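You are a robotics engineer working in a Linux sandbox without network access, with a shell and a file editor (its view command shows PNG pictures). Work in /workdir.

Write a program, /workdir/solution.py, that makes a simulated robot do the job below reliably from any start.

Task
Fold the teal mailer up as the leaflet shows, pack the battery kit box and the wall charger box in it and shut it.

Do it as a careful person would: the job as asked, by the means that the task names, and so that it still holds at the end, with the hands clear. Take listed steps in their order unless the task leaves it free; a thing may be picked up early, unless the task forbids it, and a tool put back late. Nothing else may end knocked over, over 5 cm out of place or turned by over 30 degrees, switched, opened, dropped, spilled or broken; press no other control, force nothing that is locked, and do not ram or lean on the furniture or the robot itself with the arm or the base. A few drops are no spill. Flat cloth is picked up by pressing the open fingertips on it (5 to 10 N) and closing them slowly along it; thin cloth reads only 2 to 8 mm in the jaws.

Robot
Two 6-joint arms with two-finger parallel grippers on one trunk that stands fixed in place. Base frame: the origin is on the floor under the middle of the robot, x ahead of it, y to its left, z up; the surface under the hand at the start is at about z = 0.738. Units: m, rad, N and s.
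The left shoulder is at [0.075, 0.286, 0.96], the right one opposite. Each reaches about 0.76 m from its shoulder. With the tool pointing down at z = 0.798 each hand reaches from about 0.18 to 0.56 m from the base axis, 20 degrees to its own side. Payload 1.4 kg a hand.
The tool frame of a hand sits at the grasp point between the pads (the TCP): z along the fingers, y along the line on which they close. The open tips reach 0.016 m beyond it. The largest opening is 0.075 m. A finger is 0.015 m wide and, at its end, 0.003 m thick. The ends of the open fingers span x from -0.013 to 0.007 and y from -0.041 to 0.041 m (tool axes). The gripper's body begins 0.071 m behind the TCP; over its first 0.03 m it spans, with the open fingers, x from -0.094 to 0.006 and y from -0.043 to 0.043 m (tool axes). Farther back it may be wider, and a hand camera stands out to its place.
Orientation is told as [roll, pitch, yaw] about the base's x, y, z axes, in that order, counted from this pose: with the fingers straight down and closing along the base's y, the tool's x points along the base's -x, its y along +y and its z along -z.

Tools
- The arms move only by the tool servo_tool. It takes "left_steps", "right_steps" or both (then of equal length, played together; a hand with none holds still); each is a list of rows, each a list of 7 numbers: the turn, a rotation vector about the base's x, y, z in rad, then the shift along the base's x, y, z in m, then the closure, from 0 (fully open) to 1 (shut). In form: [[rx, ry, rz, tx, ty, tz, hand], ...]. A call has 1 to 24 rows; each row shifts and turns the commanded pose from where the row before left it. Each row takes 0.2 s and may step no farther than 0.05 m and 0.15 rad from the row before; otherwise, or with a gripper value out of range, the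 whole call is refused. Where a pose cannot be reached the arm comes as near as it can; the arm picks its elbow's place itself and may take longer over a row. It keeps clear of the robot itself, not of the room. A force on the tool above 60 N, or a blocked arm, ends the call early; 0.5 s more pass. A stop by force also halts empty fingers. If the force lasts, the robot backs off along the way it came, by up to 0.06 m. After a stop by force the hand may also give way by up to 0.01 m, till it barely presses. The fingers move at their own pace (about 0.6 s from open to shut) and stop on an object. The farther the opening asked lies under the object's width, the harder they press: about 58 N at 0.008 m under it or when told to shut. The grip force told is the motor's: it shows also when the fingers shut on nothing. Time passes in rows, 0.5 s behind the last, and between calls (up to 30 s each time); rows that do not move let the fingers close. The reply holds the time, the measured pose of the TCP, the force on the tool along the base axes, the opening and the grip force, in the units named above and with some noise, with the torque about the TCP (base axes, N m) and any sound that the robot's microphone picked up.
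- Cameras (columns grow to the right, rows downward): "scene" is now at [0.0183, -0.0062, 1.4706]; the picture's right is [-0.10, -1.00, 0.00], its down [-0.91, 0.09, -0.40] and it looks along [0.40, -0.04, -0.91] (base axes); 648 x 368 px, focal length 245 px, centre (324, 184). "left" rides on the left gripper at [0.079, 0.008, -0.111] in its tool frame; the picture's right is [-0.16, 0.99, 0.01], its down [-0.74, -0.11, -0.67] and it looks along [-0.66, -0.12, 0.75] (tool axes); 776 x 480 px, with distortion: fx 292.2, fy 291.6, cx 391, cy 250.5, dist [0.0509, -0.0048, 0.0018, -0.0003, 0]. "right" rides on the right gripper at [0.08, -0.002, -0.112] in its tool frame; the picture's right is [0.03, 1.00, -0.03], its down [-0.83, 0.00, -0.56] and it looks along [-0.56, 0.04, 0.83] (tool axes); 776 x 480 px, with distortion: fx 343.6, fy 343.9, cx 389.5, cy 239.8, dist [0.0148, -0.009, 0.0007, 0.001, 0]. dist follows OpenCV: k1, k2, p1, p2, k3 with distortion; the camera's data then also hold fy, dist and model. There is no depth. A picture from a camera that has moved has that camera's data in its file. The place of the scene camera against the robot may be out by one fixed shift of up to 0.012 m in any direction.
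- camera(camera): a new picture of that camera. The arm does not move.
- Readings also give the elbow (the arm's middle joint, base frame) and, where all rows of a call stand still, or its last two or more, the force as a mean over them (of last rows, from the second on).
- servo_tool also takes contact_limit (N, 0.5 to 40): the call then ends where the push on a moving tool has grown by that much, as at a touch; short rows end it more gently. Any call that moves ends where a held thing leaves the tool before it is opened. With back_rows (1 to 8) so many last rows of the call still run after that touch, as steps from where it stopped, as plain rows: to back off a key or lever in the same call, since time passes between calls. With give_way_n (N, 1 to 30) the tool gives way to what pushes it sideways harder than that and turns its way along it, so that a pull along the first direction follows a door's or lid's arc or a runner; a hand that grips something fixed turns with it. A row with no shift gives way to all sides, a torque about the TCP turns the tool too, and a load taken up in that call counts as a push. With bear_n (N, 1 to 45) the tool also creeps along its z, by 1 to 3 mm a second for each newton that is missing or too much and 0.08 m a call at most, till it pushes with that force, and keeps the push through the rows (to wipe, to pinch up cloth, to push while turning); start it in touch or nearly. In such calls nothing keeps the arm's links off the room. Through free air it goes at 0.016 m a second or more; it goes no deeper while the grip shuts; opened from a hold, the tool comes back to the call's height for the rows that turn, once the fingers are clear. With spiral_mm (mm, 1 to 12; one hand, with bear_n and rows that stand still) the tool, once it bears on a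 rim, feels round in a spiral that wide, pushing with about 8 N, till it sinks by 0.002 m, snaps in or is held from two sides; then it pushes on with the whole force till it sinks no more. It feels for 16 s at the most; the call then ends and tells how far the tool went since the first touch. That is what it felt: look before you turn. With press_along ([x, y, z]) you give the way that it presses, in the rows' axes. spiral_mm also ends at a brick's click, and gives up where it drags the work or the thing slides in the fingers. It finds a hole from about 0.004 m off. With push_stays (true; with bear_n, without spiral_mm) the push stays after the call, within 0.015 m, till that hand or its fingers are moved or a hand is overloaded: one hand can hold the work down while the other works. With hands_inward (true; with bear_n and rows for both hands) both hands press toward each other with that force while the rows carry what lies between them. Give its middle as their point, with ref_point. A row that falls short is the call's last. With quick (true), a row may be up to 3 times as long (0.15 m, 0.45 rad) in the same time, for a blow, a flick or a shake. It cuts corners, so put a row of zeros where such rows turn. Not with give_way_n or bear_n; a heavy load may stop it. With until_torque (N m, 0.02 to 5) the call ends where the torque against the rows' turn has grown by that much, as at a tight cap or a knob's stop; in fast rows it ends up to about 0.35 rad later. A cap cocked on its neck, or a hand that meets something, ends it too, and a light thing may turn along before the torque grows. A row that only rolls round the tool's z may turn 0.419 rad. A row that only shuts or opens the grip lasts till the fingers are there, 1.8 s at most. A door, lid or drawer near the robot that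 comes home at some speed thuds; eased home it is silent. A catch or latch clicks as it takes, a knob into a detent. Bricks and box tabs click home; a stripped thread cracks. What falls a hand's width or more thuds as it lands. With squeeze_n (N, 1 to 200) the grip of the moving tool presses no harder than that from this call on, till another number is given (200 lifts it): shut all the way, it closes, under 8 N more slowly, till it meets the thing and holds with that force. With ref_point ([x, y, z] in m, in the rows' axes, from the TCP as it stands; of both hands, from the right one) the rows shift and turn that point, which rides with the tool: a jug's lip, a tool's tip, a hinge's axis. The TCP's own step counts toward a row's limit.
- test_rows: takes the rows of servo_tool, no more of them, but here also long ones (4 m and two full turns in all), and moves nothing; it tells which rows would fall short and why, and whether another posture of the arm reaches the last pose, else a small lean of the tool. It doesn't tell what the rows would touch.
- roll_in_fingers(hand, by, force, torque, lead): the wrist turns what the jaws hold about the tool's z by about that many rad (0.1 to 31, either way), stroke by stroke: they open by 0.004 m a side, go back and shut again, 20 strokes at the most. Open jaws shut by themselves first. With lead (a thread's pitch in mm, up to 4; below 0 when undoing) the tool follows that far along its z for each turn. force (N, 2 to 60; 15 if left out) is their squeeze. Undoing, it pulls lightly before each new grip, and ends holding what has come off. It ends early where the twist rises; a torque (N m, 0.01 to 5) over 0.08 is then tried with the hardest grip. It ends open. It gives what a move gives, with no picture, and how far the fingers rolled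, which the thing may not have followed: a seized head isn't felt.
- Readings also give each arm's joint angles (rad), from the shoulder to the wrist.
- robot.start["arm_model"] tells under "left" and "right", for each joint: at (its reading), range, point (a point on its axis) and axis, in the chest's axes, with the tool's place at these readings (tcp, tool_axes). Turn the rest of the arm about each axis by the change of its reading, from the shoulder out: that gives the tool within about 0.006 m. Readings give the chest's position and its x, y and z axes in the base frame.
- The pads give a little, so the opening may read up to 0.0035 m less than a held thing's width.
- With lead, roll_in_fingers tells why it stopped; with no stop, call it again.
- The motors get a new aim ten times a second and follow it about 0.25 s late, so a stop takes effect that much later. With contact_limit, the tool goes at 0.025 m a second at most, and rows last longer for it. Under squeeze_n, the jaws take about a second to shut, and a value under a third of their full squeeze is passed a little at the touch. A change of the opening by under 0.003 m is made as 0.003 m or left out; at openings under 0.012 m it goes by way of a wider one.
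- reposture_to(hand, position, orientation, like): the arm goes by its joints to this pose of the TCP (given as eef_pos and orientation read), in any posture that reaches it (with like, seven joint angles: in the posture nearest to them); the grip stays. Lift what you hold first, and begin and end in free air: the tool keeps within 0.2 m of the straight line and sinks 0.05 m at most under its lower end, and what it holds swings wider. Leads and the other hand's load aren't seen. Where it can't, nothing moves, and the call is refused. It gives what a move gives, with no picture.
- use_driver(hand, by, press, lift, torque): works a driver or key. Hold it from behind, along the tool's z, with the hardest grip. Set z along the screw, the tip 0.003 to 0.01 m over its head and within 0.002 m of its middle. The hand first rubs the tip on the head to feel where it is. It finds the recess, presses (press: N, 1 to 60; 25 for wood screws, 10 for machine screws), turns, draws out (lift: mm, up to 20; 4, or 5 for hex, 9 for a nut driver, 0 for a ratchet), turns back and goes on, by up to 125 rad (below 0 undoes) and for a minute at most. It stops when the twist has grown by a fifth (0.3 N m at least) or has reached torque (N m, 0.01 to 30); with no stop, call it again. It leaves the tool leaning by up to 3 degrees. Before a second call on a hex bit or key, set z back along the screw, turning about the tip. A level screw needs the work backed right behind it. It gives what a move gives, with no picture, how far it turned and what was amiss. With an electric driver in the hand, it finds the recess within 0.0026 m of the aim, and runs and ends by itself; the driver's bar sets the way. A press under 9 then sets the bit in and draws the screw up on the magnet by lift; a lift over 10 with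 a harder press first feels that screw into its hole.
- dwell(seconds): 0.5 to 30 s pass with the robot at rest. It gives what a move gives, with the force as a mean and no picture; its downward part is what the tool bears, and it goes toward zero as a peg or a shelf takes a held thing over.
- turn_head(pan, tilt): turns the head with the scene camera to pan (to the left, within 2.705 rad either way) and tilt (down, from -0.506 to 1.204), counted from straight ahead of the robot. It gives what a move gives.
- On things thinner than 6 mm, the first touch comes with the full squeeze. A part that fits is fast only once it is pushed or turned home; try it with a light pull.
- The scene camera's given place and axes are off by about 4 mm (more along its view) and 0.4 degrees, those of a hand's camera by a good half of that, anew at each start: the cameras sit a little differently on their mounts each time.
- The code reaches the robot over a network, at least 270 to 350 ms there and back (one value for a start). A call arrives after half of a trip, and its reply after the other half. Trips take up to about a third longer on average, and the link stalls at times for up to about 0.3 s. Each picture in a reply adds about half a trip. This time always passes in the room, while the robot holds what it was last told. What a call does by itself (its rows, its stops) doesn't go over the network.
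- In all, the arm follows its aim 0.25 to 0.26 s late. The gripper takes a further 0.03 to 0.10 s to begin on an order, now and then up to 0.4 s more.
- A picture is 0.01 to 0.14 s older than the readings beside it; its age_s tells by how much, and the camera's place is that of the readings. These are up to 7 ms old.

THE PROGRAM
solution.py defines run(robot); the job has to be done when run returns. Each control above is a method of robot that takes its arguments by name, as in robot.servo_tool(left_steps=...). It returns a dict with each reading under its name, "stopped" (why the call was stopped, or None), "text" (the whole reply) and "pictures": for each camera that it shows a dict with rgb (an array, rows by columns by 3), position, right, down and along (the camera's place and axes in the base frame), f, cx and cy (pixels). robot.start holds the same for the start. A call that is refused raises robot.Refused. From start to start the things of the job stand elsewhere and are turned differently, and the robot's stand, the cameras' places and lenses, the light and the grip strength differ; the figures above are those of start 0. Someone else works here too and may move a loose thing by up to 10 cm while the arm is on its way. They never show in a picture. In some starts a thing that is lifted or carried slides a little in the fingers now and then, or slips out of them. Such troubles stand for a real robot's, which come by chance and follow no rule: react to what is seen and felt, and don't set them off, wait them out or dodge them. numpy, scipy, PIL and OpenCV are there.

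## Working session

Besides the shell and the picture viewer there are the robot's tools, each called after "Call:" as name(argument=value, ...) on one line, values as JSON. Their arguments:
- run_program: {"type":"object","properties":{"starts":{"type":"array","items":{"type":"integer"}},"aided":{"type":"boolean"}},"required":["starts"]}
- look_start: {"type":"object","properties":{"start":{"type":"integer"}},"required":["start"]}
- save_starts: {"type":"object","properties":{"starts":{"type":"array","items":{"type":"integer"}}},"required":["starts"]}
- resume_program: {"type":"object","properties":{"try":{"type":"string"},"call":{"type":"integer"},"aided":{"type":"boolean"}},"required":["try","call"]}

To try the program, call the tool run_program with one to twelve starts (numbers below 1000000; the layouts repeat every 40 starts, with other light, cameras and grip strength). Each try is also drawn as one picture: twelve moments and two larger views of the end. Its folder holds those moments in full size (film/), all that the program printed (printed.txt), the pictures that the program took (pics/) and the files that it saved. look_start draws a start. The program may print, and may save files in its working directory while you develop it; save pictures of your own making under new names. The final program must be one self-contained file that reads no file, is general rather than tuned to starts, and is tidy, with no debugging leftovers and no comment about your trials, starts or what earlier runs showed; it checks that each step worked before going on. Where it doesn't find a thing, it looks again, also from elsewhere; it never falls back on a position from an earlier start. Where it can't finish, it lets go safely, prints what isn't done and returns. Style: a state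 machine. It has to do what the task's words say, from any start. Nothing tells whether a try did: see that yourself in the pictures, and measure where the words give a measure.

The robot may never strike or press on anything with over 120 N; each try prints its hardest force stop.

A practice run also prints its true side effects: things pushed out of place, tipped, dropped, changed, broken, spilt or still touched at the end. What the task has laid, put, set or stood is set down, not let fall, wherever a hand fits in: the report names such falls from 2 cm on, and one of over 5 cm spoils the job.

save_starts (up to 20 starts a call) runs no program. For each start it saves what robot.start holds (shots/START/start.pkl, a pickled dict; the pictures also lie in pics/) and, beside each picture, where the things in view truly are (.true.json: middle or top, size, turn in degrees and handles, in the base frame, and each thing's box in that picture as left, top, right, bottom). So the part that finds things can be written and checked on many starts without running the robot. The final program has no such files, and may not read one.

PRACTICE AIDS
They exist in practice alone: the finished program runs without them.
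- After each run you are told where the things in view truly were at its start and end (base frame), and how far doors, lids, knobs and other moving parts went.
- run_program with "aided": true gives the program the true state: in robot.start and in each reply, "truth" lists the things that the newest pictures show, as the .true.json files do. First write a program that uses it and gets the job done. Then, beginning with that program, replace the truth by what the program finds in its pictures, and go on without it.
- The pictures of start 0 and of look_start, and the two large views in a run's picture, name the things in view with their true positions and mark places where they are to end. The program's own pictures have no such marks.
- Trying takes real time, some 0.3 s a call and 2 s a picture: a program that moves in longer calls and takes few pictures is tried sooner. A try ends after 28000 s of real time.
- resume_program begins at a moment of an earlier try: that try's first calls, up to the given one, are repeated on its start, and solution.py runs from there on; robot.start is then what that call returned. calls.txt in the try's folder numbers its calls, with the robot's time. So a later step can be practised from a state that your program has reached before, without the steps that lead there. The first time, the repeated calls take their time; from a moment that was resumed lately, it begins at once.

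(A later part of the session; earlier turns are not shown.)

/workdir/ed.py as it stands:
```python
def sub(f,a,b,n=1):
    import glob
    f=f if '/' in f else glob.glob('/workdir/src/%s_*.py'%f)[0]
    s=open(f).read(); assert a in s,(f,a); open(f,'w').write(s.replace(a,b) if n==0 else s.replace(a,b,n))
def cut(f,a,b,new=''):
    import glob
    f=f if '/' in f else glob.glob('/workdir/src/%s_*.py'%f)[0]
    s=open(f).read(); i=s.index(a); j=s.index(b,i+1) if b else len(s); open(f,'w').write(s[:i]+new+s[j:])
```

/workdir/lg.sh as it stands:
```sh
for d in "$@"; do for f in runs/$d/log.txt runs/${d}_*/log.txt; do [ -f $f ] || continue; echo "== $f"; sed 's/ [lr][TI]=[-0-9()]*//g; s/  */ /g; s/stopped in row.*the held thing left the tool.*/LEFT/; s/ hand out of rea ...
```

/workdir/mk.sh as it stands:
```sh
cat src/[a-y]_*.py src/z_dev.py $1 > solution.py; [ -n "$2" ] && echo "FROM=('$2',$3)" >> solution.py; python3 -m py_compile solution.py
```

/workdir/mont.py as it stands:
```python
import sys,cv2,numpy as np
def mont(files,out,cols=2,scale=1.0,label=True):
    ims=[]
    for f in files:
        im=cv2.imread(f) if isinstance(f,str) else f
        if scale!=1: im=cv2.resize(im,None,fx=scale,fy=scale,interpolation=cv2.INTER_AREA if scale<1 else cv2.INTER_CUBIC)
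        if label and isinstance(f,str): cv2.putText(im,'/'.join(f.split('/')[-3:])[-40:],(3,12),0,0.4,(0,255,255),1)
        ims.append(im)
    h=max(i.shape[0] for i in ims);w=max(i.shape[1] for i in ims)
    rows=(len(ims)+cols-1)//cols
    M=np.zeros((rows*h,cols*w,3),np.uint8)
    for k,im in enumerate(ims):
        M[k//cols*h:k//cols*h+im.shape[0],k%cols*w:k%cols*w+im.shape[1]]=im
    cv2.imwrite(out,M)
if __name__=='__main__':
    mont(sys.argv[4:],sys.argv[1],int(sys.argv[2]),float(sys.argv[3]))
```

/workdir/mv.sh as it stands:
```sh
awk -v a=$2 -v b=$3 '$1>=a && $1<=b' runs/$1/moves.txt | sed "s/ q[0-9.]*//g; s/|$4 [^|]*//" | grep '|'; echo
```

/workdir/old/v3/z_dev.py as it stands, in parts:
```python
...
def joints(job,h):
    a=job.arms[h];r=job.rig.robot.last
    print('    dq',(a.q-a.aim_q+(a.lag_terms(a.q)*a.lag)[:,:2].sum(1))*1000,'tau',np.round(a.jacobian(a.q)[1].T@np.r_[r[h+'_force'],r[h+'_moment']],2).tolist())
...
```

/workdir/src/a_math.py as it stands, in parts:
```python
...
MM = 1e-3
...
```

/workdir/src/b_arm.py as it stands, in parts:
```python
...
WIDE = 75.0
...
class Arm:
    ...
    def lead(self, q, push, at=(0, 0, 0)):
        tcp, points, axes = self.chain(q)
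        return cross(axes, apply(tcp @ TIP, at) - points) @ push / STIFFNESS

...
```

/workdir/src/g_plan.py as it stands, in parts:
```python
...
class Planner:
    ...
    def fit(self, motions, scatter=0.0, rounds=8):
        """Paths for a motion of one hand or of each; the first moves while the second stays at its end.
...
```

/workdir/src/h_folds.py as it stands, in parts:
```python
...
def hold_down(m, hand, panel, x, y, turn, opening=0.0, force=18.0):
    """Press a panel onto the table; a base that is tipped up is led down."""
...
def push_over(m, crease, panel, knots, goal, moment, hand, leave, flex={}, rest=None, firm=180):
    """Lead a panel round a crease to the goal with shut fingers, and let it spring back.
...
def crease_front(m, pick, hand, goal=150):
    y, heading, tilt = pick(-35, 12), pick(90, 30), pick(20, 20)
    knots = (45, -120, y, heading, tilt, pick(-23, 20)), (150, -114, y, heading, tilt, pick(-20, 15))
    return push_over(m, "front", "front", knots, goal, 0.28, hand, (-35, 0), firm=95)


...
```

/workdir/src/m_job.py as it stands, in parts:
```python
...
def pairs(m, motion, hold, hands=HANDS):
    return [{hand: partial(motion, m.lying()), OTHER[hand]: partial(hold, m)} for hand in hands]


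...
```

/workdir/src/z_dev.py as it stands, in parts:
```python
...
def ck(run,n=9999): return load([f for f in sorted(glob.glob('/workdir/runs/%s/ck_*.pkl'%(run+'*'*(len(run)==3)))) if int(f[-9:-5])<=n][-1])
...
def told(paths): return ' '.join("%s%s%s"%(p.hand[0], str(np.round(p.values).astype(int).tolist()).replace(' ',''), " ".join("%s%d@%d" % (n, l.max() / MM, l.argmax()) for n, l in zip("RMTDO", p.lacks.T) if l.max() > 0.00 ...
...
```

```bash
cd /workdir && sed -n 1,273p src/b_arm.py | sed -n '/^class Arm/,$p'
```

```text
class Arm:
    """Kinematics of one arm, what is known of its errors, and how its soft joints trail their aim."""

    def __init__(self, start, hand):
        model = start["arm_model"][hand]
        self.hand = hand
        chest = np.round(start["chest position"], 3)
        self.q0 = np.array(model["at"])[JOINTS]
        self.points = np.array(model["point"])[JOINTS] + chest
        self.axes = unit(np.array(model["axis"])[JOINTS])
        self.low, self.high = np.array(model["range"])[JOINTS].T
        self.tcp0 = pose(model["tcp"] + chest, Rotation.from_matrix(np.array(model["tool_axes"]).T).as_matrix())
        self.mount = inv(read_pose(start, hand)) @ picture_pose(start["pictures"][hand])
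        self.errors = ERROR_MEAN.copy()
        self.sightings = []
        self.q = self.q0.copy()
        self.goal_q = self.q0.copy()
        self.aim_q = self.q0.copy()
        self.aim = self.tcp0.copy()
        self.aim_known = True
        self.way = np.zeros(6)
        self.trim = np.zeros(6)
        self.push = np.zeros(3)
        self.push_at = np.zeros(3)
        self.opening = WIDE
        self.cargo = None
        # The lag of each joint is linear in (1, load, way, way * |load|).
        self.lag = np.zeros((6, 4))
        self.lag[:, 2] = [0.006, 0.008, 0.008, 0.018, 0.014, 0.012]
        self.lag[1:3, 3] = 0.0013
        spread = [[0.004, 1e-6, 0.004, 1e-6]] + [[0.004, 0.001, 0.004, 0.0007]] * 2 + [[0.005, 0.01, 0.007, 0.01]] * 3
        self.lag_cov = np.array([np.diag(s) ** 2 for s in spread])
        self.take(start)
        aside = pose([0.27, SIDE[hand] * 0.5, 0.96], attitude(SIDE[hand] * 20, 10))
        self.rest = self.reach(aside)[0]

    def take(self, reply):
        rough = np.array(reply[self.hand + "_joint angles"])[JOINTS]
        tcp, jac = self.jacobian(rough)
        shift, turn = gap(tcp, read_pose(reply, self.hand))
        weight = np.r_[np.full(3, 1 / 0.0001), np.full(3, 1 / 0.0005)]
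        rows = np.vstack([jac * weight[:, None], np.eye(6) / 0.001])
        self.q = rough + np.linalg.lstsq(rows, np.r_[np.r_[shift, turn] * weight, np.zeros(6)], rcond=None)[0]
        self.force = np.array(reply.get(self.hand + "_mean force", reply[self.hand + "_force"]))
        self.width, self.grip = reply[self.hand + "_width"], reply[self.hand + "_finger_force"]

    def chain(self, q):
        rot, shift = np.eye(3), np.zeros(3)
        points, axes = np.zeros((6, 3)), np.zeros((6, 3))
        for j in range(6):
            points[j], axes[j] = rot @ self.points[j] + shift, rot @ self.axes[j]
            rot = rot @ rotv(self.axes[j] * (q[j] - self.q0[j]))
            shift = points[j] - rot @ self.points[j]
        return pose(shift, rot) @ self.tcp0, points, axes

    def jacobian(self, q):
        tcp, points, axes = self.chain(q)
        return tcp, np.vstack([cross(axes, tcp[:3, 3] - points).T, axes.T])

    def load(self, q, push=(0, 0, 0)):
        """The torque at each joint of the arm's own weight and of a push with the fingertips."""
        tcp, p, axes = self.chain(q)
        mass = np.array([0, 1.5, 1.0, 0.45, 0.4, 0.75])
        centre = np.array([p[0], (p[1] + p[2]) / 2, (p[2] + p[3]) / 2, p[4], p[5], apply(tcp, [-0.035, 0, -0.09])])
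        moment = np.cumsum((mass[:, None] * centre)[::-1], 0)[::-1] - np.cumsum(mass[::-1])[::-1, None] * p
        weight = 9.81 * (moment[:, 0] * axes[:, 1] - moment[:, 1] * axes[:, 0])
        return weight - cross(axes, apply(tcp @ TIP, self.push_at) - p) @ push

    def true_tcp(self, q, way, errors=None, load=None):
        e = self.errors if errors is None else errors
        load = self.load(q, self.push) if load is None else load
        tcp, p, _ = self.chain(q + e[ZERO] + e[SAG] * load + e[PLAY] * way)
        tcp[:3, 3] += e[LENGTH] @ (p[[2, 3, 5]] - p[[1, 2, 3]]) - self.points[0]
        return pose(self.points[0] + e[BASE][:3], rotv(e[BASE][3:])) @ tcp

    def true_camera(self, q, way, errors=None, load=None):
        e = self.errors if errors is None else errors
        return self.true_tcp(q, way, e, load) @ self.mount @ pose(e[MOUNT][:3], rotv(e[MOUNT][3:]))

    @property
    def tip(self):
        return self.true_tcp(self.q, self.way) @ TIP

    @property
    def goal(self):
        return self.true_tcp(self.goal_q, self.way) @ TIP

    def hand_balls(self, opening):
        """Balls that fill the gripper and its camera, in the fingertips' frame."""
        case = self.mount[:3, 3] - TIP[:3, 3] - 0.011 * self.mount[:3, 2]
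        stalk = np.linspace([*case, 0.006], [-0.02, 0, case[2], 0.006], 9)
        return np.vstack([fingers(opening), PALM, stalk, [(*case, 0.017)]])

    def balls(self, q, opening, push=None, at=(0, 0, 0)):
        """Balls that fill the arm; with a push, where the robot takes its aim for that to lie."""
        tcp, p, axes = self.chain(q + (self.errors[ZERO] if push is None else self.lead(q, push, at)))
        wrist = unit(p[4] - p[5] + 0.0353 * tcp[:3, 2])
        links = [(*(p[4] + u * wrist), 0.032) for u in (0.012, 0.036)]
        links += [(*(p[3] + u * axes[3]), 0.034) for u in (-0.012, 0.012)] + [(*(p[3] + p[4]) / 2, 0.03)]
        along = unit(p[3] - p[2])
        elbow = p[2] + 0.022 * along + 0.042 * cross(along, axes[2])
        links = np.vstack([links, np.linspace([*elbow, 0.075], [*p[3], 0.025], 9)[:-1],
                           np.linspace([*p[1], 0.045], [*p[2], 0.045], 6)])
        true = self.true_tcp(q, self.way) if push is None else tcp
        return np.vstack([carry(true @ TIP, self.hand_balls(opening)), carry(true @ inv(tcp), links)])

    def solve(self, target, q, forward=None, margin=0.05):
        """Joint angles near q that bring the fingertips to the target, and by how much they miss it."""
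        forward = forward or (lambda q: self.true_tcp(q, self.way) @ TIP)
        last = np.inf
        for k in range(25):
            shift, turn = gap(forward(q), target)
            miss = np.r_[shift, 0.2 * turn]
            if miss @ miss < 1e-9 or (k > 5 and abs(miss @ miss - last) < 0.02 * last):
                break
            last = miss @ miss
            jac = self.jacobian(q)[1] * np.r_[1, 1, 1, 0.2, 0.2, 0.2][:, None]
            step = jac.T @ np.linalg.solve(jac @ jac.T + 2e-5 * np.eye(6), miss)
            q = np.clip(q + step * min(1, 0.4 / np.abs(step).max()), self.low + margin, self.high - margin)
        return q, np.sqrt(miss @ miss)

    def ideal_joints(self, target):
        """The joint angles of a faultless arm without stops for a pose of the fingertips, and how far it falls short."""
        q, p, axes = self.q0.copy(), self.points, self.axes
        centre = p[5] + axes[5] * ((p[4] - p[5]) @ axes[5])
        upper, fore, short = np.linalg.norm([p[2] - p[1], p[3] - p[2], centre - p[3]], axis=1)
        moved = target @ inv(self.tcp0 @ TIP)
        turns = [turn_about(axes[0], centre - p[0], apply(moved, centre) - p[0])]
        back = rotv(-turns[0] * axes[0])
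        wrist, rot = p[0] + back @ (apply(moved, centre) - p[0]), back @ moved[:3, :3]
        along = rot @ self.tcp0[:3, 2]
        span = wrist - short * unit(along - (along @ axes[1]) * axes[1]) - p[1]
        bend = np.arccos(np.clip((span @ span - upper ** 2 - fore ** 2) / (2 * upper * fore), -0.99, 0.99))
        elbow = bend - turn_about(axes[2], p[2] - p[1], p[3] - p[2])
        turns += [turn_about(axes[1], p[2] - p[1] + rotv(elbow * axes[2]) @ (p[3] - p[2]), span), elbow]
        done = rotv(turns[1] * axes[1]) @ rotv(elbow * axes[2])
        for j, was, wanted in ((3, cross(axes[1], self.tcp0[:3, 2]), cross(axes[1], along)), (4, self.tcp0[:3, 2], along),
                               (5, self.tcp0[:3, 0], rot @ self.tcp0[:3, 0])):
            turns.append(turn_about(axes[j], was, done.T @ wanted))
            done = done @ rotv(turns[j] * axes[j])
        middle = (self.low + self.high) / 2
        return middle + wrap(q + turns - middle), max(0, np.linalg.norm(span) - 0.995 * (upper + fore))

    def reach(self, target):
        """Joint angles for a true pose of the fingertips, and how far (about in m) it lies outside easy reach."""
        q = self.ideal_joints(target)[0]
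        error = inv(self.true_tcp(q - self.errors[ZERO], self.way) @ TIP) @ self.chain(q)[0] @ TIP
        q, short = self.ideal_joints(target @ error)
        q -= self.errors[ZERO]
        return q, short + 0.05 * (EASY - np.minimum(q - self.low, self.high - q)).max()

    def solve_read(self, target, q):
        return self.solve(target, q, lambda q: self.chain(q)[0], -0.05)[0]

    def lag_terms(self, q):
        load = self.load(q)
        return np.c_[np.ones(6), load, self.way, self.way * np.abs(load)]

    def lead(self, q, push, at=(0, 0, 0)):
        tcp, points, axes = self.chain(q)
        return cross(axes, apply(tcp @ TIP, at) - points) @ push / STIFFNESS

    def compliance(self):
        return np.array([self.jacobian(self.goal_q)[1][:3] @ self.lead(self.goal_q, axis) for axis in np.eye(3)]).T

    def row_to(self, q):
        """The aim and opening for a servo row; the aim leads the joints by their lag, so that they come to rest at q."""
        self.way = np.clip(self.way + (q - self.goal_q) / 0.003, -1, 1)
        self.goal_q = q
        lead = (self.lag_terms(q) * self.lag).sum(1) + self.trim + self.lead(q, self.push, self.push_at)
        self.aim_q = np.clip(q + lead, self.low + 0.01, self.high - 0.01)
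        return self.chain(self.aim_q)[0], self.opening

    def learn_lag(self):
        terms = self.lag_terms(self.q)
        for j in np.flatnonzero(np.abs(self.way) > 0.99):
            gain = self.lag_cov[j] @ terms[j]
            gain /= terms[j] @ gain + 0.004 ** 2
            self.lag[j] += gain * np.clip(self.aim_q[j] - self.q[j] - terms[j] @ self.lag[j], -0.03, 0.03)
            self.lag_cov[j] -= np.outer(gain, terms[j] @ self.lag_cov[j])
            self.lag_cov[j, 0, 0] += 0.0005 ** 2

    def calibrate(self, camera, cov):
        """Fit the arm's errors to the poses of its camera that this picture and the earlier ones gave."""
        whiten = np.linalg.inv(np.linalg.cholesky(cov + np.diag(np.repeat([0.0007, 0.0018], 3) ** 2)))
        # The errors of an arm that is stretched out tell little about those of the bent arm.
        whiten *= np.interp(self.q[2], [0.6, 1.0], [0.25, 1])
        self.sightings.append((self.q, self.way, self.load(self.q), camera, whiten))

        def misfit(errors):
            out = []
            for q, way, load, seen, whiten in self.sightings:
                d = inv(seen) @ self.true_camera(q, way, errors, load)
                out.append(whiten @ np.r_[d[:3, 3], logr(d[:3, :3])])
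            return np.array(out)

        for usual in (1e4, 1e4, 1, 0.3, 0.3, 0.3):
            now = misfit(self.errors)
            trust = np.repeat(2 / np.sqrt(1 + (now ** 2).mean(1) / usual), 6)
            slopes = [(misfit(self.errors + 1e-3 * step) - now).ravel() / 1e-3 for step in np.diag(ERROR_SPREAD)]
            rows = np.vstack([np.array(slopes).T * trust[:, None], np.eye(len(ERROR_MEAN))])
            wanted = np.r_[-now.ravel() * trust, (ERROR_MEAN - self.errors) / ERROR_SPREAD]
            self.errors = self.errors + ERROR_SPREAD * np.linalg.lstsq(rows, wanted, rcond=None)[0]
        return np.sqrt((misfit(self.errors) ** 2).mean(1))
```

```bash
cd /workdir && cat src/g_plan.py | sed -n '/^class Picker/,$p' | head -150; cat lib.py | head -40; cat exp/one.py
```

```text
import glob
for _f in sorted(glob.glob('/workdir/src/[a-z]_*.py')): exec(compile(open(_f).read(),_f,'exec'))
from mont import mont
import json
def pic_of(f):
    p=json.load(open(f.replace('.png','.json'))); p['rgb']=cv2.imread(f)[...,::-1].copy(); return p
import sys
class Fix:
    def __init__(s,v): s.v=list(v); s.values=[]
    def __call__(s,a,b): return s.v.pop(0)
MOST=1; UNTIL=lambda job: job.rig.robot.n>FROM[1]+5
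```

```bash
cd /workdir && cat src/g_plan.py; cat src/z_dev.py | cut -c1-260 | sed -n 1,70p
```

```text
# ---------------------------------------------------------------- keeping clear

FROM_TIP = np.hypot(*fingers(0)[:, [0, 2]].T)
COARSE = np.r_[0:len(FROM_TIP):3, -60:0]


class Picks:
    """Hands out a motion's free figures: each its usual value, moved within its range by the next deviation."""

    def __init__(self, deviations=()):
        self.deviations = deviations
        self.values = []

    def __call__(self, usual, spread):
        k = len(self.values)
        self.values.append(usual + spread * np.tanh(self.deviations[k] if k < len(self.deviations) else 0))
        return self.values[-1]


@dataclass
class Path:
    hand: str
    stops: list
    joints: list
    bodies: list
    lacks: np.ndarray


class Planner:
    """Fits motions to the arms' reach and to the room that there is, and finds the ways between them."""

    def __init__(self, arms):
        self.arms = arms
        self.table = 0.74
        self.things = {}
        self.random = np.random.default_rng(0)

    def bodies(self, hand, q=None, opening=None, push=(0, 0, 0), at=(0, 0, 0)):
        """An arm where it truly is, and where the robot's own check for collisions has it."""
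        arm = self.arms[hand]
        if q is None:
            q, opening, push = arm.goal_q, arm.opening, arm.push
        return arm.balls(q, opening), arm.balls(q, opening, push, at)

    @staticmethod
    def lack_between(one, other):
        between = min(ball_gap(a[COARSE], b[COARSE]) for a, b in zip(one, other))
        return np.interp(between, [-0.1, 0.02, 0.036, 0.136], [0.244, 0.004, 0, -0.2])

    def lacks(self, bodies, mailer, touch=(), clasp=()):
        """How much room is lacking towards the mailer, the table, the robot's deck and the other things."""
        balls = bodies[0]
        depth = np.r_[FROM_TIP, np.full(len(balls) - len(FROM_TIP), 0.1)]
        free = 0.004 + 0.08 * np.minimum(depth, 0.1)
        near = np.minimum(free, 0.3 * (depth - 0.04))
        wanted = np.array([near - (name in clasp) if name in touch else free for name in NAMES + ["table"]])
        lack = wanted - np.vstack([mailer.gaps(balls), balls[:, 2] - balls[:, 3] - self.table])
        return np.array([lack[:-1].max(), lack[-1].max(), 2 * max(0.012 - deck_gap(balls), 0.024 - deck_gap(bodies[1])),
                         max((-thing.gap(balls + np.outer(free, [0, 0, 0, 1]))
                              for name, thing in self.things.items() if name not in touch), default=-1)])

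    def trace(self, hand, motion, deviations=(), old=None, only=None):
        """The path for these deviations; with an old path, only some of its stops are worked out anew."""
        arm, picks = self.arms[hand], Picks(deviations)
        stops = motion(picks, hand)
        found = list(zip(old.joints, old.bodies, old.lacks)) if old else [None] * len(stops)
        for k in only if old else range(len(stops)):
            stop = stops[k]
            q, beyond = arm.reach(stop.pose)
            bodies = self.bodies(hand, q, stop.opening, stop.force, stop.at)
            strain = 0.15 * (np.abs(arm.lead(q, stop.force, stop.at)).max() - 0.23)
            found[k] = q, bodies, np.r_[max(beyond, strain), self.lacks(bodies, stop.mailer, stop.touch, stop.clasp)]
        joints, bodies, lacks = zip(*found)
        return Path(hand, stops, joints, bodies, np.array(lacks))

    def lacks_of(self, paths, only=None):
        """All lacks of the paths, the last being those of the still hand at each stop of the moving one."""
        work, holder = paths[0], paths[-1]
        still = holder.bodies[-1] if paths[1:] else self.bodies(OTHER[work.hand])
        paired = paths[1:] and len(work.stops) == len(holder.stops)
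        between = np.full(len(work.stops), -1.0)
        for k in range(sum(stop.held for stop in work.stops)) if only is None else only:
            stop = work.stops[k]
            between[k] = self.lack_between(work.bodies[k], holder.bodies[k] if paired else still) + 0.0005 * np.hypot(*stop.force[:2])
            if paths[1:] and not paired:
                between[k] = max(between[k], self.lacks(still, stop.mailer, holder.stops[-1].touch)[0])
        return np.concatenate([path.lacks.ravel() for path in paths] + [between])

    def fit(self, motions, scatter=0.0, rounds=8):
        """Paths for a motion of one hand or of each; the first moves while the second stays at its end.

        Gives the paths, the largest lack of room or reach in m, and a cost."""
        def traced(x):
            paths = [self.trace(*motion, x[owner == k]) for k, motion in enumerate(motions.items())]
            return paths, self.lacks_of(paths)

        def misfit(x, lacks):
            return np.r_[np.maximum(lacks, 0) / 0.0015, x]

        counts = []
        for hand, motion in motions.items():
            motion(picks := Picks(), hand)
            counts.append(len(picks.values))
        owner = np.repeat(range(len(counts)), counts)
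        x = self.random.normal(0, scatter, len(owner))
        paths, lacks = traced(x)
        for _ in range(rounds):
            if lacks.max() < 0.001:
                break
            now, slopes = misfit(x, lacks), []
            pairs = np.flatnonzero(lacks[-len(paths[0].stops):] > -0.001)
            for k, step in zip(owner, 0.05 * np.eye(len(x))):
                path, near = paths[k], list(paths)
                only = {*np.flatnonzero(path.lacks.max(1) > -0.001), *np.minimum(pairs, len(path.stops) - 1), len(path.stops) - 1}
                near[k] = self.trace(path.hand, motions[path.hand], (x + step)[owner == k], path, only)
                slopes.append((misfit(x + step, self.lacks_of(near, pairs)) - now) / 0.05)
            slopes = np.array(slopes)
            for damping in (0.3, 3, 20, 150):
                step = np.clip(np.linalg.solve(slopes @ slopes.T + damping * np.eye(len(x)), -slopes @ now), -0.7, 0.7)
                tried = traced(x + step)
                if np.linalg.norm(misfit(x + step, tried[1])) < 0.99 * np.linalg.norm(now):
                    x, (paths, lacks) = x + step, tried
                    break
            else:
                break
        return paths, lacks.max(), np.linalg.norm(misfit(x, lacks))

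    def route(self, hand, goal, opening, mailer):
        """Joint angles to pass through on the way to the goal, or None."""
        arm, other = self.arms[hand], self.bodies(OTHER[hand])

        def bodies(q):
            balls, aimed = self.bodies(hand, q, opening)
            if arm.cargo:
                balls = np.vstack([carry(arm.true_tcp(q, arm.way) @ TIP, arm.cargo.balls()), balls])
            return balls, aimed

        def lack(bodies):
            around = self.things.get("surroundings")
            return max(self.lacks(bodies, mailer).max(), self.lack_between(bodies, other),
                       -around.gap(bodies[0], 0.07) if around else -1)

        def span(a, b):
            return np.linalg.norm((a - b) * [0.45, 0.45, 0.4, 0.25, 0.2, 0.1])

        def clear(a, b):
            steps, centres = np.linspace(a, b, 2 + int(span(a, b) / 0.012)), {}
            for k in sorted(range(len(steps)), key=lambda k: -k % 4):
                there = bodies(steps[k])
                if lack(there) > max(-0.012, *(slack - 0.15 * span(steps[k], end) for end, slack in ends)):
                    return False
                centres[k] = there[0][sure, :3]
            return not any(mailer.pierced(centres[k - 1], centres[k]) for k in range(1, len(steps)))

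        nodes = [arm.goal_q, goal]
        ends = [(q, max(lack(bodies(q)), 0) + 0.003) for q in nodes]
        sure = np.all([mailer.gaps(bodies(q)[0]).min(0) > 0 for q in nodes], 0)
        if self.lack_between(self.bodies(hand, goal, opening), other) > 0.018:
            return None
        for q in nodes[:2]:
            tips = arm.true_tcp(q, arm.way) @ TIP
            for up, back, out in ((0.05, 0, 0), (0, 0.05, 0), (0.1, 0.02, 0), (0.02, 0.1, 0), (0.06, 0.03, 0.1),
                                  (0.17, 0.03, 0), (0.12, 0.03, 0.2)):
                nodes.append(arm.solve(pose([0, SIDE[hand] * out, up]) @ tips @ pose([0, 0, -back]), q, margin=0.15)[0])
        nodes.append(arm.rest)
        nodes += [np.clip(nodes[k % len(nodes)] + self.random.normal(0, 0.25, 6), arm.low + 0.15, arm.high - 0.15)
                  for k in range(34)]
        queue, reached = [(0, 0, [0])], set()
        while queue:
            _, length, way = heapq.heappop(queue)
            if way[-1] in reached or (way[1:] and not clear(nodes[way[-2]], nodes[way[-1]])):
                continue
            if way[-1] == 1:
                return [nodes[k] for k in way[1:]]
            reached.add(way[-1])
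            for k in set(range(len(nodes))) - reached:
                further = length + span(nodes[way[-1]], nodes[k]) + 0.01
                heapq.heappush(queue, (further + 1.3 * span(nodes[k], goal), further, way + [k]))
        return None

import pickle, time, os, traceback, glob, hashlib
np.set_printoptions(precision=1, suppress=True, linewidth=200)
TRUE={n:'teal mailer '+{'front':'front wall','back':'back wall','flap':'tuck flap'}.get(n,n.replace('wing','lid wing').replace('outer','outer wall').replace('inner','inner wall').replace('top','wall top')) for n in PANELS if n!='base'}
SHORT={n:{'lid':'lid','flap':'flap'}.get(n,''.join(w[0] if w in HANDS else w[0].upper() for w in n.split())) for n in TRUE}
def log(*a,end='\n'):
    with open('log.txt','a') as f: f.write(' '.join(map(str,a))+end)
def key_of(r): return hashlib.md5(repr([r.get(k) for k in ('left_eef_pos','right_eef_pos','left_joint angles','right_joint angles','left_force')]).encode()).hexdigest()[:8]
class Spy:
    def __init__(s, robot, n=0):
        s.r=robot; s.n=n; s.start=robot.start; s.Refused=robot.Refused; s.truth={}; s.note(robot.start); s.last=robot.start; s.t=0
    def note(s, r):
        for t in r.get('truth') or []: s.truth[t['name']]=t; t['n']=s.n
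        s.t=r.get('time_s',0)
    def __getattr__(s, name):
        f=getattr(s.r,name)
        def g(**k):
            s.n+=1; r=f(**k); s.last=r
            if name=='camera': s.note(r)
            for l in r['text'].split('\n'):
                if not any(l.startswith(p) for p in ('left_','right_','time_s','chest','head pan','left joints','right joints','taken','stops so far')): log('   [%d] %s'%(s.n,l[:110]))
            return r
        return g
def plain(o):
    if isinstance(o,Spy): return None
    if isinstance(o,Counter): return o
    if isinstance(o,dict): return {k:plain(v) for k,v in o.items()}
    if isinstance(o,list): return [plain(v) for v in o]
    if isinstance(o,View): return ('__view__',o.name,dict(rgb=o.rgb,f=o.focal[0],fy=o.focal[1],cx=o.centre[0]+.5,cy=o.centre[1]+.5,dist=o.dist,position=o.pose[:3,3],right=o.pose[:3,0],down=o.pose[:3,1],along=o.pose[:3,2]),o.cov,np.packbits(o.free))
    if type(o).__name__ in ('Job','Rig','Arm','Planner','Mailer','Carton','Table'): return ('__obj__',type(o).__name__,plain(o.__dict__))
    return o
def rich(o):
    if isinstance(o,Counter): return o
    if isinstance(o,dict): return {k:rich(v) for k,v in o.items()}
    if isinstance(o,list): return [rich(v) for v in o]
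    if isinstance(o,tuple) and o and isinstance(o[0],str):
        if o[0]=='__obj__':
            c=globals()[o[1]]; x=c.__new__(c); x.__dict__.update(rich(o[2])); return Mailer(x.place,x.angles) if c is Mailer else x
        if o[0]=='__view__':
            v=View(o[1],o[2]); v.cov=o[3]; v.free=np.unpackbits(o[4])[:v.free.size].reshape(v.free.shape); return v
    return o
def load(path,robot=None):
    n,st=pickle.load(open(path,'rb')); job=rich(st)
    job.arms=job.planner.arms=job.rig.arms; job.things=job.planner.things
    job.rig.robot=Spy(robot,n) if robot else None
    job.__dict__.setdefault('clicked',set()); job.__dict__.setdefault('latching',set()); job.__dict__.setdefault('holder',None); job.__dict__.setdefault('folder','left'); job.__dict__.setdefault('filled',False); job.__dict__.setdefault('leeway',0.005)
    if job.table and not isinstance(job.table.__dict__.get('snags'),dict): job.table.snags={True:Counter(),False:Counter()}
    return job
def ck(run,n=9999): return load([f for f in sorted(glob.glob('/workdir/runs/%s/ck_*.pkl'%(run+'*'*(len(run)==3)))) if int(f[-9:-5])<=n][-1])
def fm(v,k=1000,p=0): return ','.join('%.*f'%(p,x*k) for x in v)
def told(paths): return ' '.join("%s%s%s"%(p.hand[0], str(np.round(p.values).astype(int).tolist()).replace(' ',''), " ".join("%s%d@%d" % (n, l.max() / MM, l.argmax()) for n, l in zip("RMTDO", p.lacks.T) if l.max() > 0.003)) for p in paths)
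def hook(cls,name):
    def deco(f):
        old=getattr(cls,name); setattr(cls,name,lambda *a,**k:f(old,*a,**k))
    return deco
@hook(Picks,'__init__')
def _(old,s,*a): old(s,*a); Picks.last=s
@hook(Path,'__init__')
def _(old,s,*a): old(s,*a); s.values=Picks.last.values
def instrument(job):
    S=job.rig.robot; G=globals(); G['print']=log; tr=track_mailer
    def track(views,states):
        t0=time.process_time(); seen=tr(views,states); before,expected=states[0],states[-1]; m=seen.mailer; T={n:S.truth[t]['now'] for n,t in TRUE.items() if t in S.truth and S.truth[t]['n']>S.n-3}
        pickle.dump(plain(dict(views=views,states=list(states),true=T)),open('sight_%04d.pkl'%S.n,'wb'))
        log(' %d saw %.2f'%(S.n,seen.share()),'@%s/%.1f'%(fm(m.place[:2,3]),m.heading/DEG) if np.linalg.norm((spot_of(m)-spot_of(before))*[1,1,.1])>.003 else '','tilt%.1f'%(np.arccos(m.place[2,2])/DEG) if m.place[2,2]<.9997 else '',
            *['%s=%.0f%s'%(SHORT[n],a,'(%.0f)'%T[n] if abs(T.get(n,a)-a)>3 else '') for n,a in m.angles.items() if abs(a-before.angles[n])>4 or abs(a-expected.angles[n])>8 or abs(T.get(n,a)-a)>6],'%.0fs'%(time.process_time()-t0))
        return seen
    G['track_mailer']=track
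    @hook(Worker,'plan')
    def _(old,s,*c,**k):
```

```bash
cd /workdir && cat > tmp/a.py <<'E'
from lib import *
import time
def cf(y,tilt):
    def crease_front(m, pick, hand, goal=150):
        yy, heading, t = pick(y, 12), pick(90, 30), pick(tilt, 20)
        knots = (45, -120, yy, heading, t, pick(-23, 20)), (150, -114, yy, heading, t, pick(-20, 15))
        return push_over(m, "front", "front", knots, goal, 0.28, hand, (-35, 0), firm=95)
    return crease_front
def holdC(m,pick,hand): return hold_down(m, hand, hand + " inner", pick(0, 15), pick(195, 8), (pick(-80, 30), pick(0, 12), 0), WIDE, 40)
def holdD(m,pick,hand): return hold_down(m, hand, hand + " inner", pick(5, 15), pick(214, 2), (pick(-20, 30), pick(0, 12), 0), 62, 40)
for run,n in (('180_start94',408),('180_start95',415),('180_start92',270)):
    job=ck(run,n)
    for name,mo,ho in (('B',cf(-80,38),hold_side),('C',cf(-88,25),holdC),('D',cf(-88,32),holdD)):
        for motions in pairs(job.mailer,mo,ho):
            t=time.time(); paths,lack,cost=job.planner.fit(motions)
            print(run,name,told(paths),'lack %.1f cost %.1f'%(lack/MM,cost),'lead',np.abs(job.arms[paths[1].hand].lead(paths[1].joints[-1],paths[1].stops[-1].force)).max().round(2),'%.0fs'%(time.time()-t))
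E
python3 - < tmp/a.py
```

```text
180_start94 B l[-82,95,27,-12,-21] r[0,200,85,35] lack 0.8 cost 1.1 lead 0.2 1s
180_start94 B r[-80,90,38,-24,-20] l[0,200,84,35] lack 0.0 cost 0.0 lead 0.16 0s
180_start94 C l[-82,86,33,-8,-31] r[7,202,-78,-4] lack 5.1 cost 7.5 lead 0.22 3s
180_start94 C r[-81,97,33,-20,-26] l[3,200,-80,-11] lack 1.3 cost 2.2 lead 0.23 3s
180_start94 D l[-83,78,23,-18,-20] r[6,215,-22,-9] lack 2.0 cost 5.9 lead 0.23 2s
180_start94 D r[-87,101,33,-21,-29] l[9,215,-43,-6] lack 1.9 cost 2.0 lead 0.23 3s
180_start95 B l[-80,85,39,-23,-20] r[0,200,85,35] lack 0.3 cost 0.3 lead 0.14 0s
180_start95 B r[-80,88,38,-23,-20] l[0,200,85,35] lack -0.2 cost 0.1 lead 0.19 0s
180_start95 C l[-86,104,34,-23,-31] r[4,200,-54,-8]M4@1 lack 4.3 cost 12.2 lead 0.23 2s
180_start95 C r[-80,82,43,-14,-33] l[10,201,-80,-5] lack 2.5 cost 3.2 lead 0.24 3s
180_start95 D l[-87,88,37,-22,-18] r[4,215,-42,-9] lack 0.2 cost 1.7 lead 0.23 2s
180_start95 D r[-81,101,32,-21,-22] l[1,215,-44,-4] lack 0.2 cost 1.7 lead 0.23 2s
180_start92 B l[-82,88,29,-10,-22] r[0,200,85,35] lack 0.5 cost 1.0 lead 0.17 1s
180_start92 B r[-80,90,38,-23,-20] l[0,200,84,35] lack -0.0 cost 0.0 lead 0.18 0s
180_start92 C l[-85,102,26,-14,-29] r[11,202,-78,-7] lack 1.8 cost 2.9 lead 0.24 3s
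180_start92 C r[-80,111,26,-23,-32] l[11,200,-80,-7] lack 1.1 cost 2.3 lead 0.23 3s
180_start92 D l[-85,91,26,-15,-21] r[14,214,-29,-10] lack 2.8 cost 7.0 lead 0.25 2s
180_start92 D r[-88,91,39,-24,-20] l[5,215,-45,-4] lack 0.1 cost 1.4 lead 0.23 2s
```

```bash
cd /workdir && python3 - <<'E'
from ed import *
sub('h','y, heading, tilt = pick(-35, 12), pick(90, 30), pick(20, 20)','y, heading, tilt = pick(-85, 10), pick(90, 30), pick(38, 18)')
E
sh mk.sh exp/one.py 180_start94 408
```

```text
(no output)
```

Call:
resume_program(try="180_start94", call=408, aided=true)

```text
start 94: the program ran to its end; ended at 938 s after 25 calls; force stops 0; side effects: none; picture: runs/181_start94/film.png
truly, at the start (base frame, m): teal mailer middle [0.315, 0.16, 0.743], turned -67.0 degrees; battery kit box middle [0.337, -0.135, 0.751], turned 115.0 degrees; teal mailer inside top [0.319, 0.161, 0.745], turned -67.0 degrees; wall charger box middle [0.603, -0.099, 0.755], turned -117.0 degrees; teal mailer back wall middle [0.409, 0.199, 0.743], turned to -0.0 degrees (shut 90.0, open 0.0); teal mailer front wall middle [0.222, 0.121, 0.743], turned to 0.0 degrees (shut 90.0, open 0.0); teal mailer left back ear middle [0.355, 0.323, 0.743], turned to 0.0 degrees (shut 90.0, open 0.0); teal mailer left outer wall middle [0.26, 0.292, 0.743], turned to 0.0 degrees (shut 90.0, open 0.0); teal mailer right back ear middle [0.459, 0.074, 0.743], turned to 0.0 degrees (shut 90.0, open 0.0); teal mailer right outer wall middle [0.371, 0.028, 0.743], turned to 0.0 degrees (shut 90.0, open 0.0); teal mailer lid middle [0.5, 0.237, 0.743], turned to -0.0 degrees (shut 90.0, open 0.0); lens ring middle [0.425, -0.419, 0.758], turned -84.0 degrees; lens ring middle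 [0.42, -0.367, 0.758], turned -84.0 degrees; teal mailer left wall top middle [0.245, 0.327, 0.743], turned to 0.0 degrees (shut 90.0, open 0.0); teal mailer right wall top middle [0.385, -0.007, 0.743], turned to 0.0 degrees (shut 90.0, open 0.0); teal mailer left front ear middle [0.171, 0.246, 0.743], turned to -0.0 degrees (shut 90.0, open 0.0)
truly, at the end (base frame, m): teal mailer middle [0.42, 0.159, 0.743], turned -92.0 degrees; battery kit box middle [0.306, -0.261, 0.751], turned -61.0 degrees; teal mailer inside top [0.424, 0.159, 0.745], turned -92.0 degrees; wall charger box middle [0.33, -0.385, 0.755], turned 89.0 degrees; teal mailer right lid wing middle [0.503, 0.033, 0.877], turned to 1.5 degrees (shut 90.0, open 0.0); teal mailer left lid wing middle [0.512, 0.279, 0.877], turned to 0.1 degrees (shut 90.0, open 0.0); teal mailer tuck flap middle [0.523, 0.155, 0.97], turned to -0.0 degrees (shut 90.0, open 0.0); teal mailer lid middle [0.508, 0.156, 0.876], turned to 0.7 degrees (shut 90.0, open 0.0); teal mailer left front ear middle [0.353, 0.296, 0.776], turned to -2.7 degrees (shut 90.0, open 0.0); teal mailer right front ear middle [0.345, 0.026, 0.777], turned to -0.8 degrees (shut 90.0, open 0.0); teal mailer right back ear middle [0.487, 0.021, 0.776], turned to -0.6 degrees (shut 90.0, open 0.0); teal mailer left back ear middle [0.497, 0.291, 0.776], turned to -0.6 degrees (shut 90.0, open 0.0); teal mailer left outer wall middle [0.425, 0.302, 0.744], turned to 0.0 degrees (shut 90.0, open 0.0); teal mailer right outer wall middle [0.415, 0.016, 0.744], turned to 0.0 degrees (shut 90.0, open 0.0); teal mailer right wall top middle [0.413, -0.022, 0.744], turned to 0.1 degrees (shut 90.0, open 0.0); teal mailer left wall top middle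 [0.426, 0.339, 0.744], turned to -0.3 degrees (shut 90.0, open 0.0)
truly, parts that move: teal mailer back wall turns from 90 (shut) to 0 (open) degrees: -0 at the start, -0 to 143.1 on the way, 80.4 at the end; teal mailer front wall turns from 90 (shut) to 0 (open) degrees: 0 at the start, -0.4 to 143.5 on the way, 84.4 at the end; teal mailer left back ear turns from 90 (shut) to 0 (open) degrees: 0 at the start, -11.7 to 0 on the way, -0.6 at the end; teal mailer left outer wall turns from 90 (shut) to 0 (open) degrees: 0 at the start, -3.3 to 3.1 on the way, 0 at the end; teal mailer right back ear turns from 90 (shut) to 0 (open) degrees: 0 at the start, -11.6 to 0.2 on the way, -0.6 at the end; teal mailer right outer wall turns from 90 (shut) to 0 (open) degrees: 0 at the start, 0 to 1.9 on the way, 0 at the end; teal mailer lid turns from 90 (shut) to 0 (open) degrees: -0 at the start, -1.2 to 4.5 on the way, 0.7 at the end; teal mailer left wall top turns from 90 (shut) to 0 (open) degrees: 0 at the start, -0.4 to 1.6 on the way, -0.3 at the end
```

```bash
cd /workdir && sh lg.sh 181; sh mv.sh 181* 0 999 x | cut -c1-170
```

```text
== runs/181_start94/log.txt

resumed /workdir/runs/180_start94/ck_0408_.pkl
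408 PLAN crease_front r[-85,90,38,-24,-20] l[0,200,84,35] > 0.85 @433,159/-1.7 F=85 lFE=-4
END clear 433 real 57 cpu 5
412 |l -5,195,1 e-5.3,-4.5,-4.1 F-0,-1,29 p0,0,-28 w75.0
414 |l -6,195,-0 e-5.8,-4.6,-5.3 F3,-1,27 p-3,-0,-28 w75.0 |r -52,87,48 e3.5,1.5,-1.1 F-7,-4,2 p5,0,-2 w0.0
415 |l -7,195,-1 e-6.6,-5.1,-6.2 F0,-2,28 p-2,-0,-28 w75.0 |r -35,84,38 e7.7,-0.5,-5.2 F-6,-5,2 p5,0,-3 w0.0
416 |l -5,195,-0 e-5.3,-4.7,-5.3 F1,-0,29 p-2,0,-28 w75.0 |r -33,85,36 e-1.0,-0.3,2.5 F-8,-7,8 p4,-0,-5 w0.0
417 |l -5,195,-0 e-5.3,-4.7,-5.3 F1,-0,28 p-2,0,-28 w75.0 |r -32,85,35 e-0.4,-0.4,1.8 F-8,-6,9 p4,0,-5 w0.0
418 |l -5,195,-0 e-5.3,-4.7,-5.3 F-0,0,28 p-2,0,-28 w75.0 |r -32,85,35 e-0.1,-0.5,1.6 F-7,-4,7 p4,0,-6 w0.0
419 |l -5,195,-0 e-5.3,-4.7,-5.3 F0,-1,27 p-2,0,-28 w75.0 |r -31,85,35 e0.6,-0.5,1.3 F-8,-4,9 p5,0,-6 w0.0
420 |l -4,196,0 e-4.1,-4.0,-4.6 F1,-0,28 p-2,0,-28 w75.0 |r -30,85,34 e-2.1,0.3,5.7 F-8,-8,12 p4,-0,-7 w0.0
421 |l -4,196,0 e-4.1,-4.0,-4.6 F2,0,29 p-2,0,-28 w75.0 |r -29,85,33 e-1.5,0.2,5.3 F-8,-3,12 p5,0,-8 w0.0
422 |l -4,196,0 e-3.8,-3.8,-4.6 F2,0,29 p-2,0,-28 w75.0 |r -28,85,33 e-0.0,0.5,4.7 F-8,-4,14 p5,-0,-9 w0.0
423 |l -4,196,0 e-3.9,-3.8,-4.6 F3,-1,29 p-2,0,-28 w75.0 |r -28,86,33 e0.2,0.5,4.4 F-7,-3,12 p6,0,-10 w0.0
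424 |l -4,196,0 e-3.9,-3.8,-4.6 F3,-0,29 p-2,0,-28 w75.0 |r -27,85,32 e0.6,0.5,4.1 F-7,-1,13 p6,-0,-11 w0.0
425 |l -4,196,0 e-3.8,-3.8,-4.6 F3,-1,28 p-2,0,-28 w75.0 |r -27,86,32 e1.0,0.5,3.4 F-8,-0,15 p7,-0,-11 w0.0
426 |l -4,196,1 e-3.8,-4.0,-3.8 F-1,-0,28 p0,0,-28 w75.0 |r -99,92,91 e4.3,6.9,11.1 F0,0,-1 p0,0,0 w0.0
427 |l 1,199,40 e1.2,-0.7,0.5 F1,-0,-2 p0,0,0 w75.0
```

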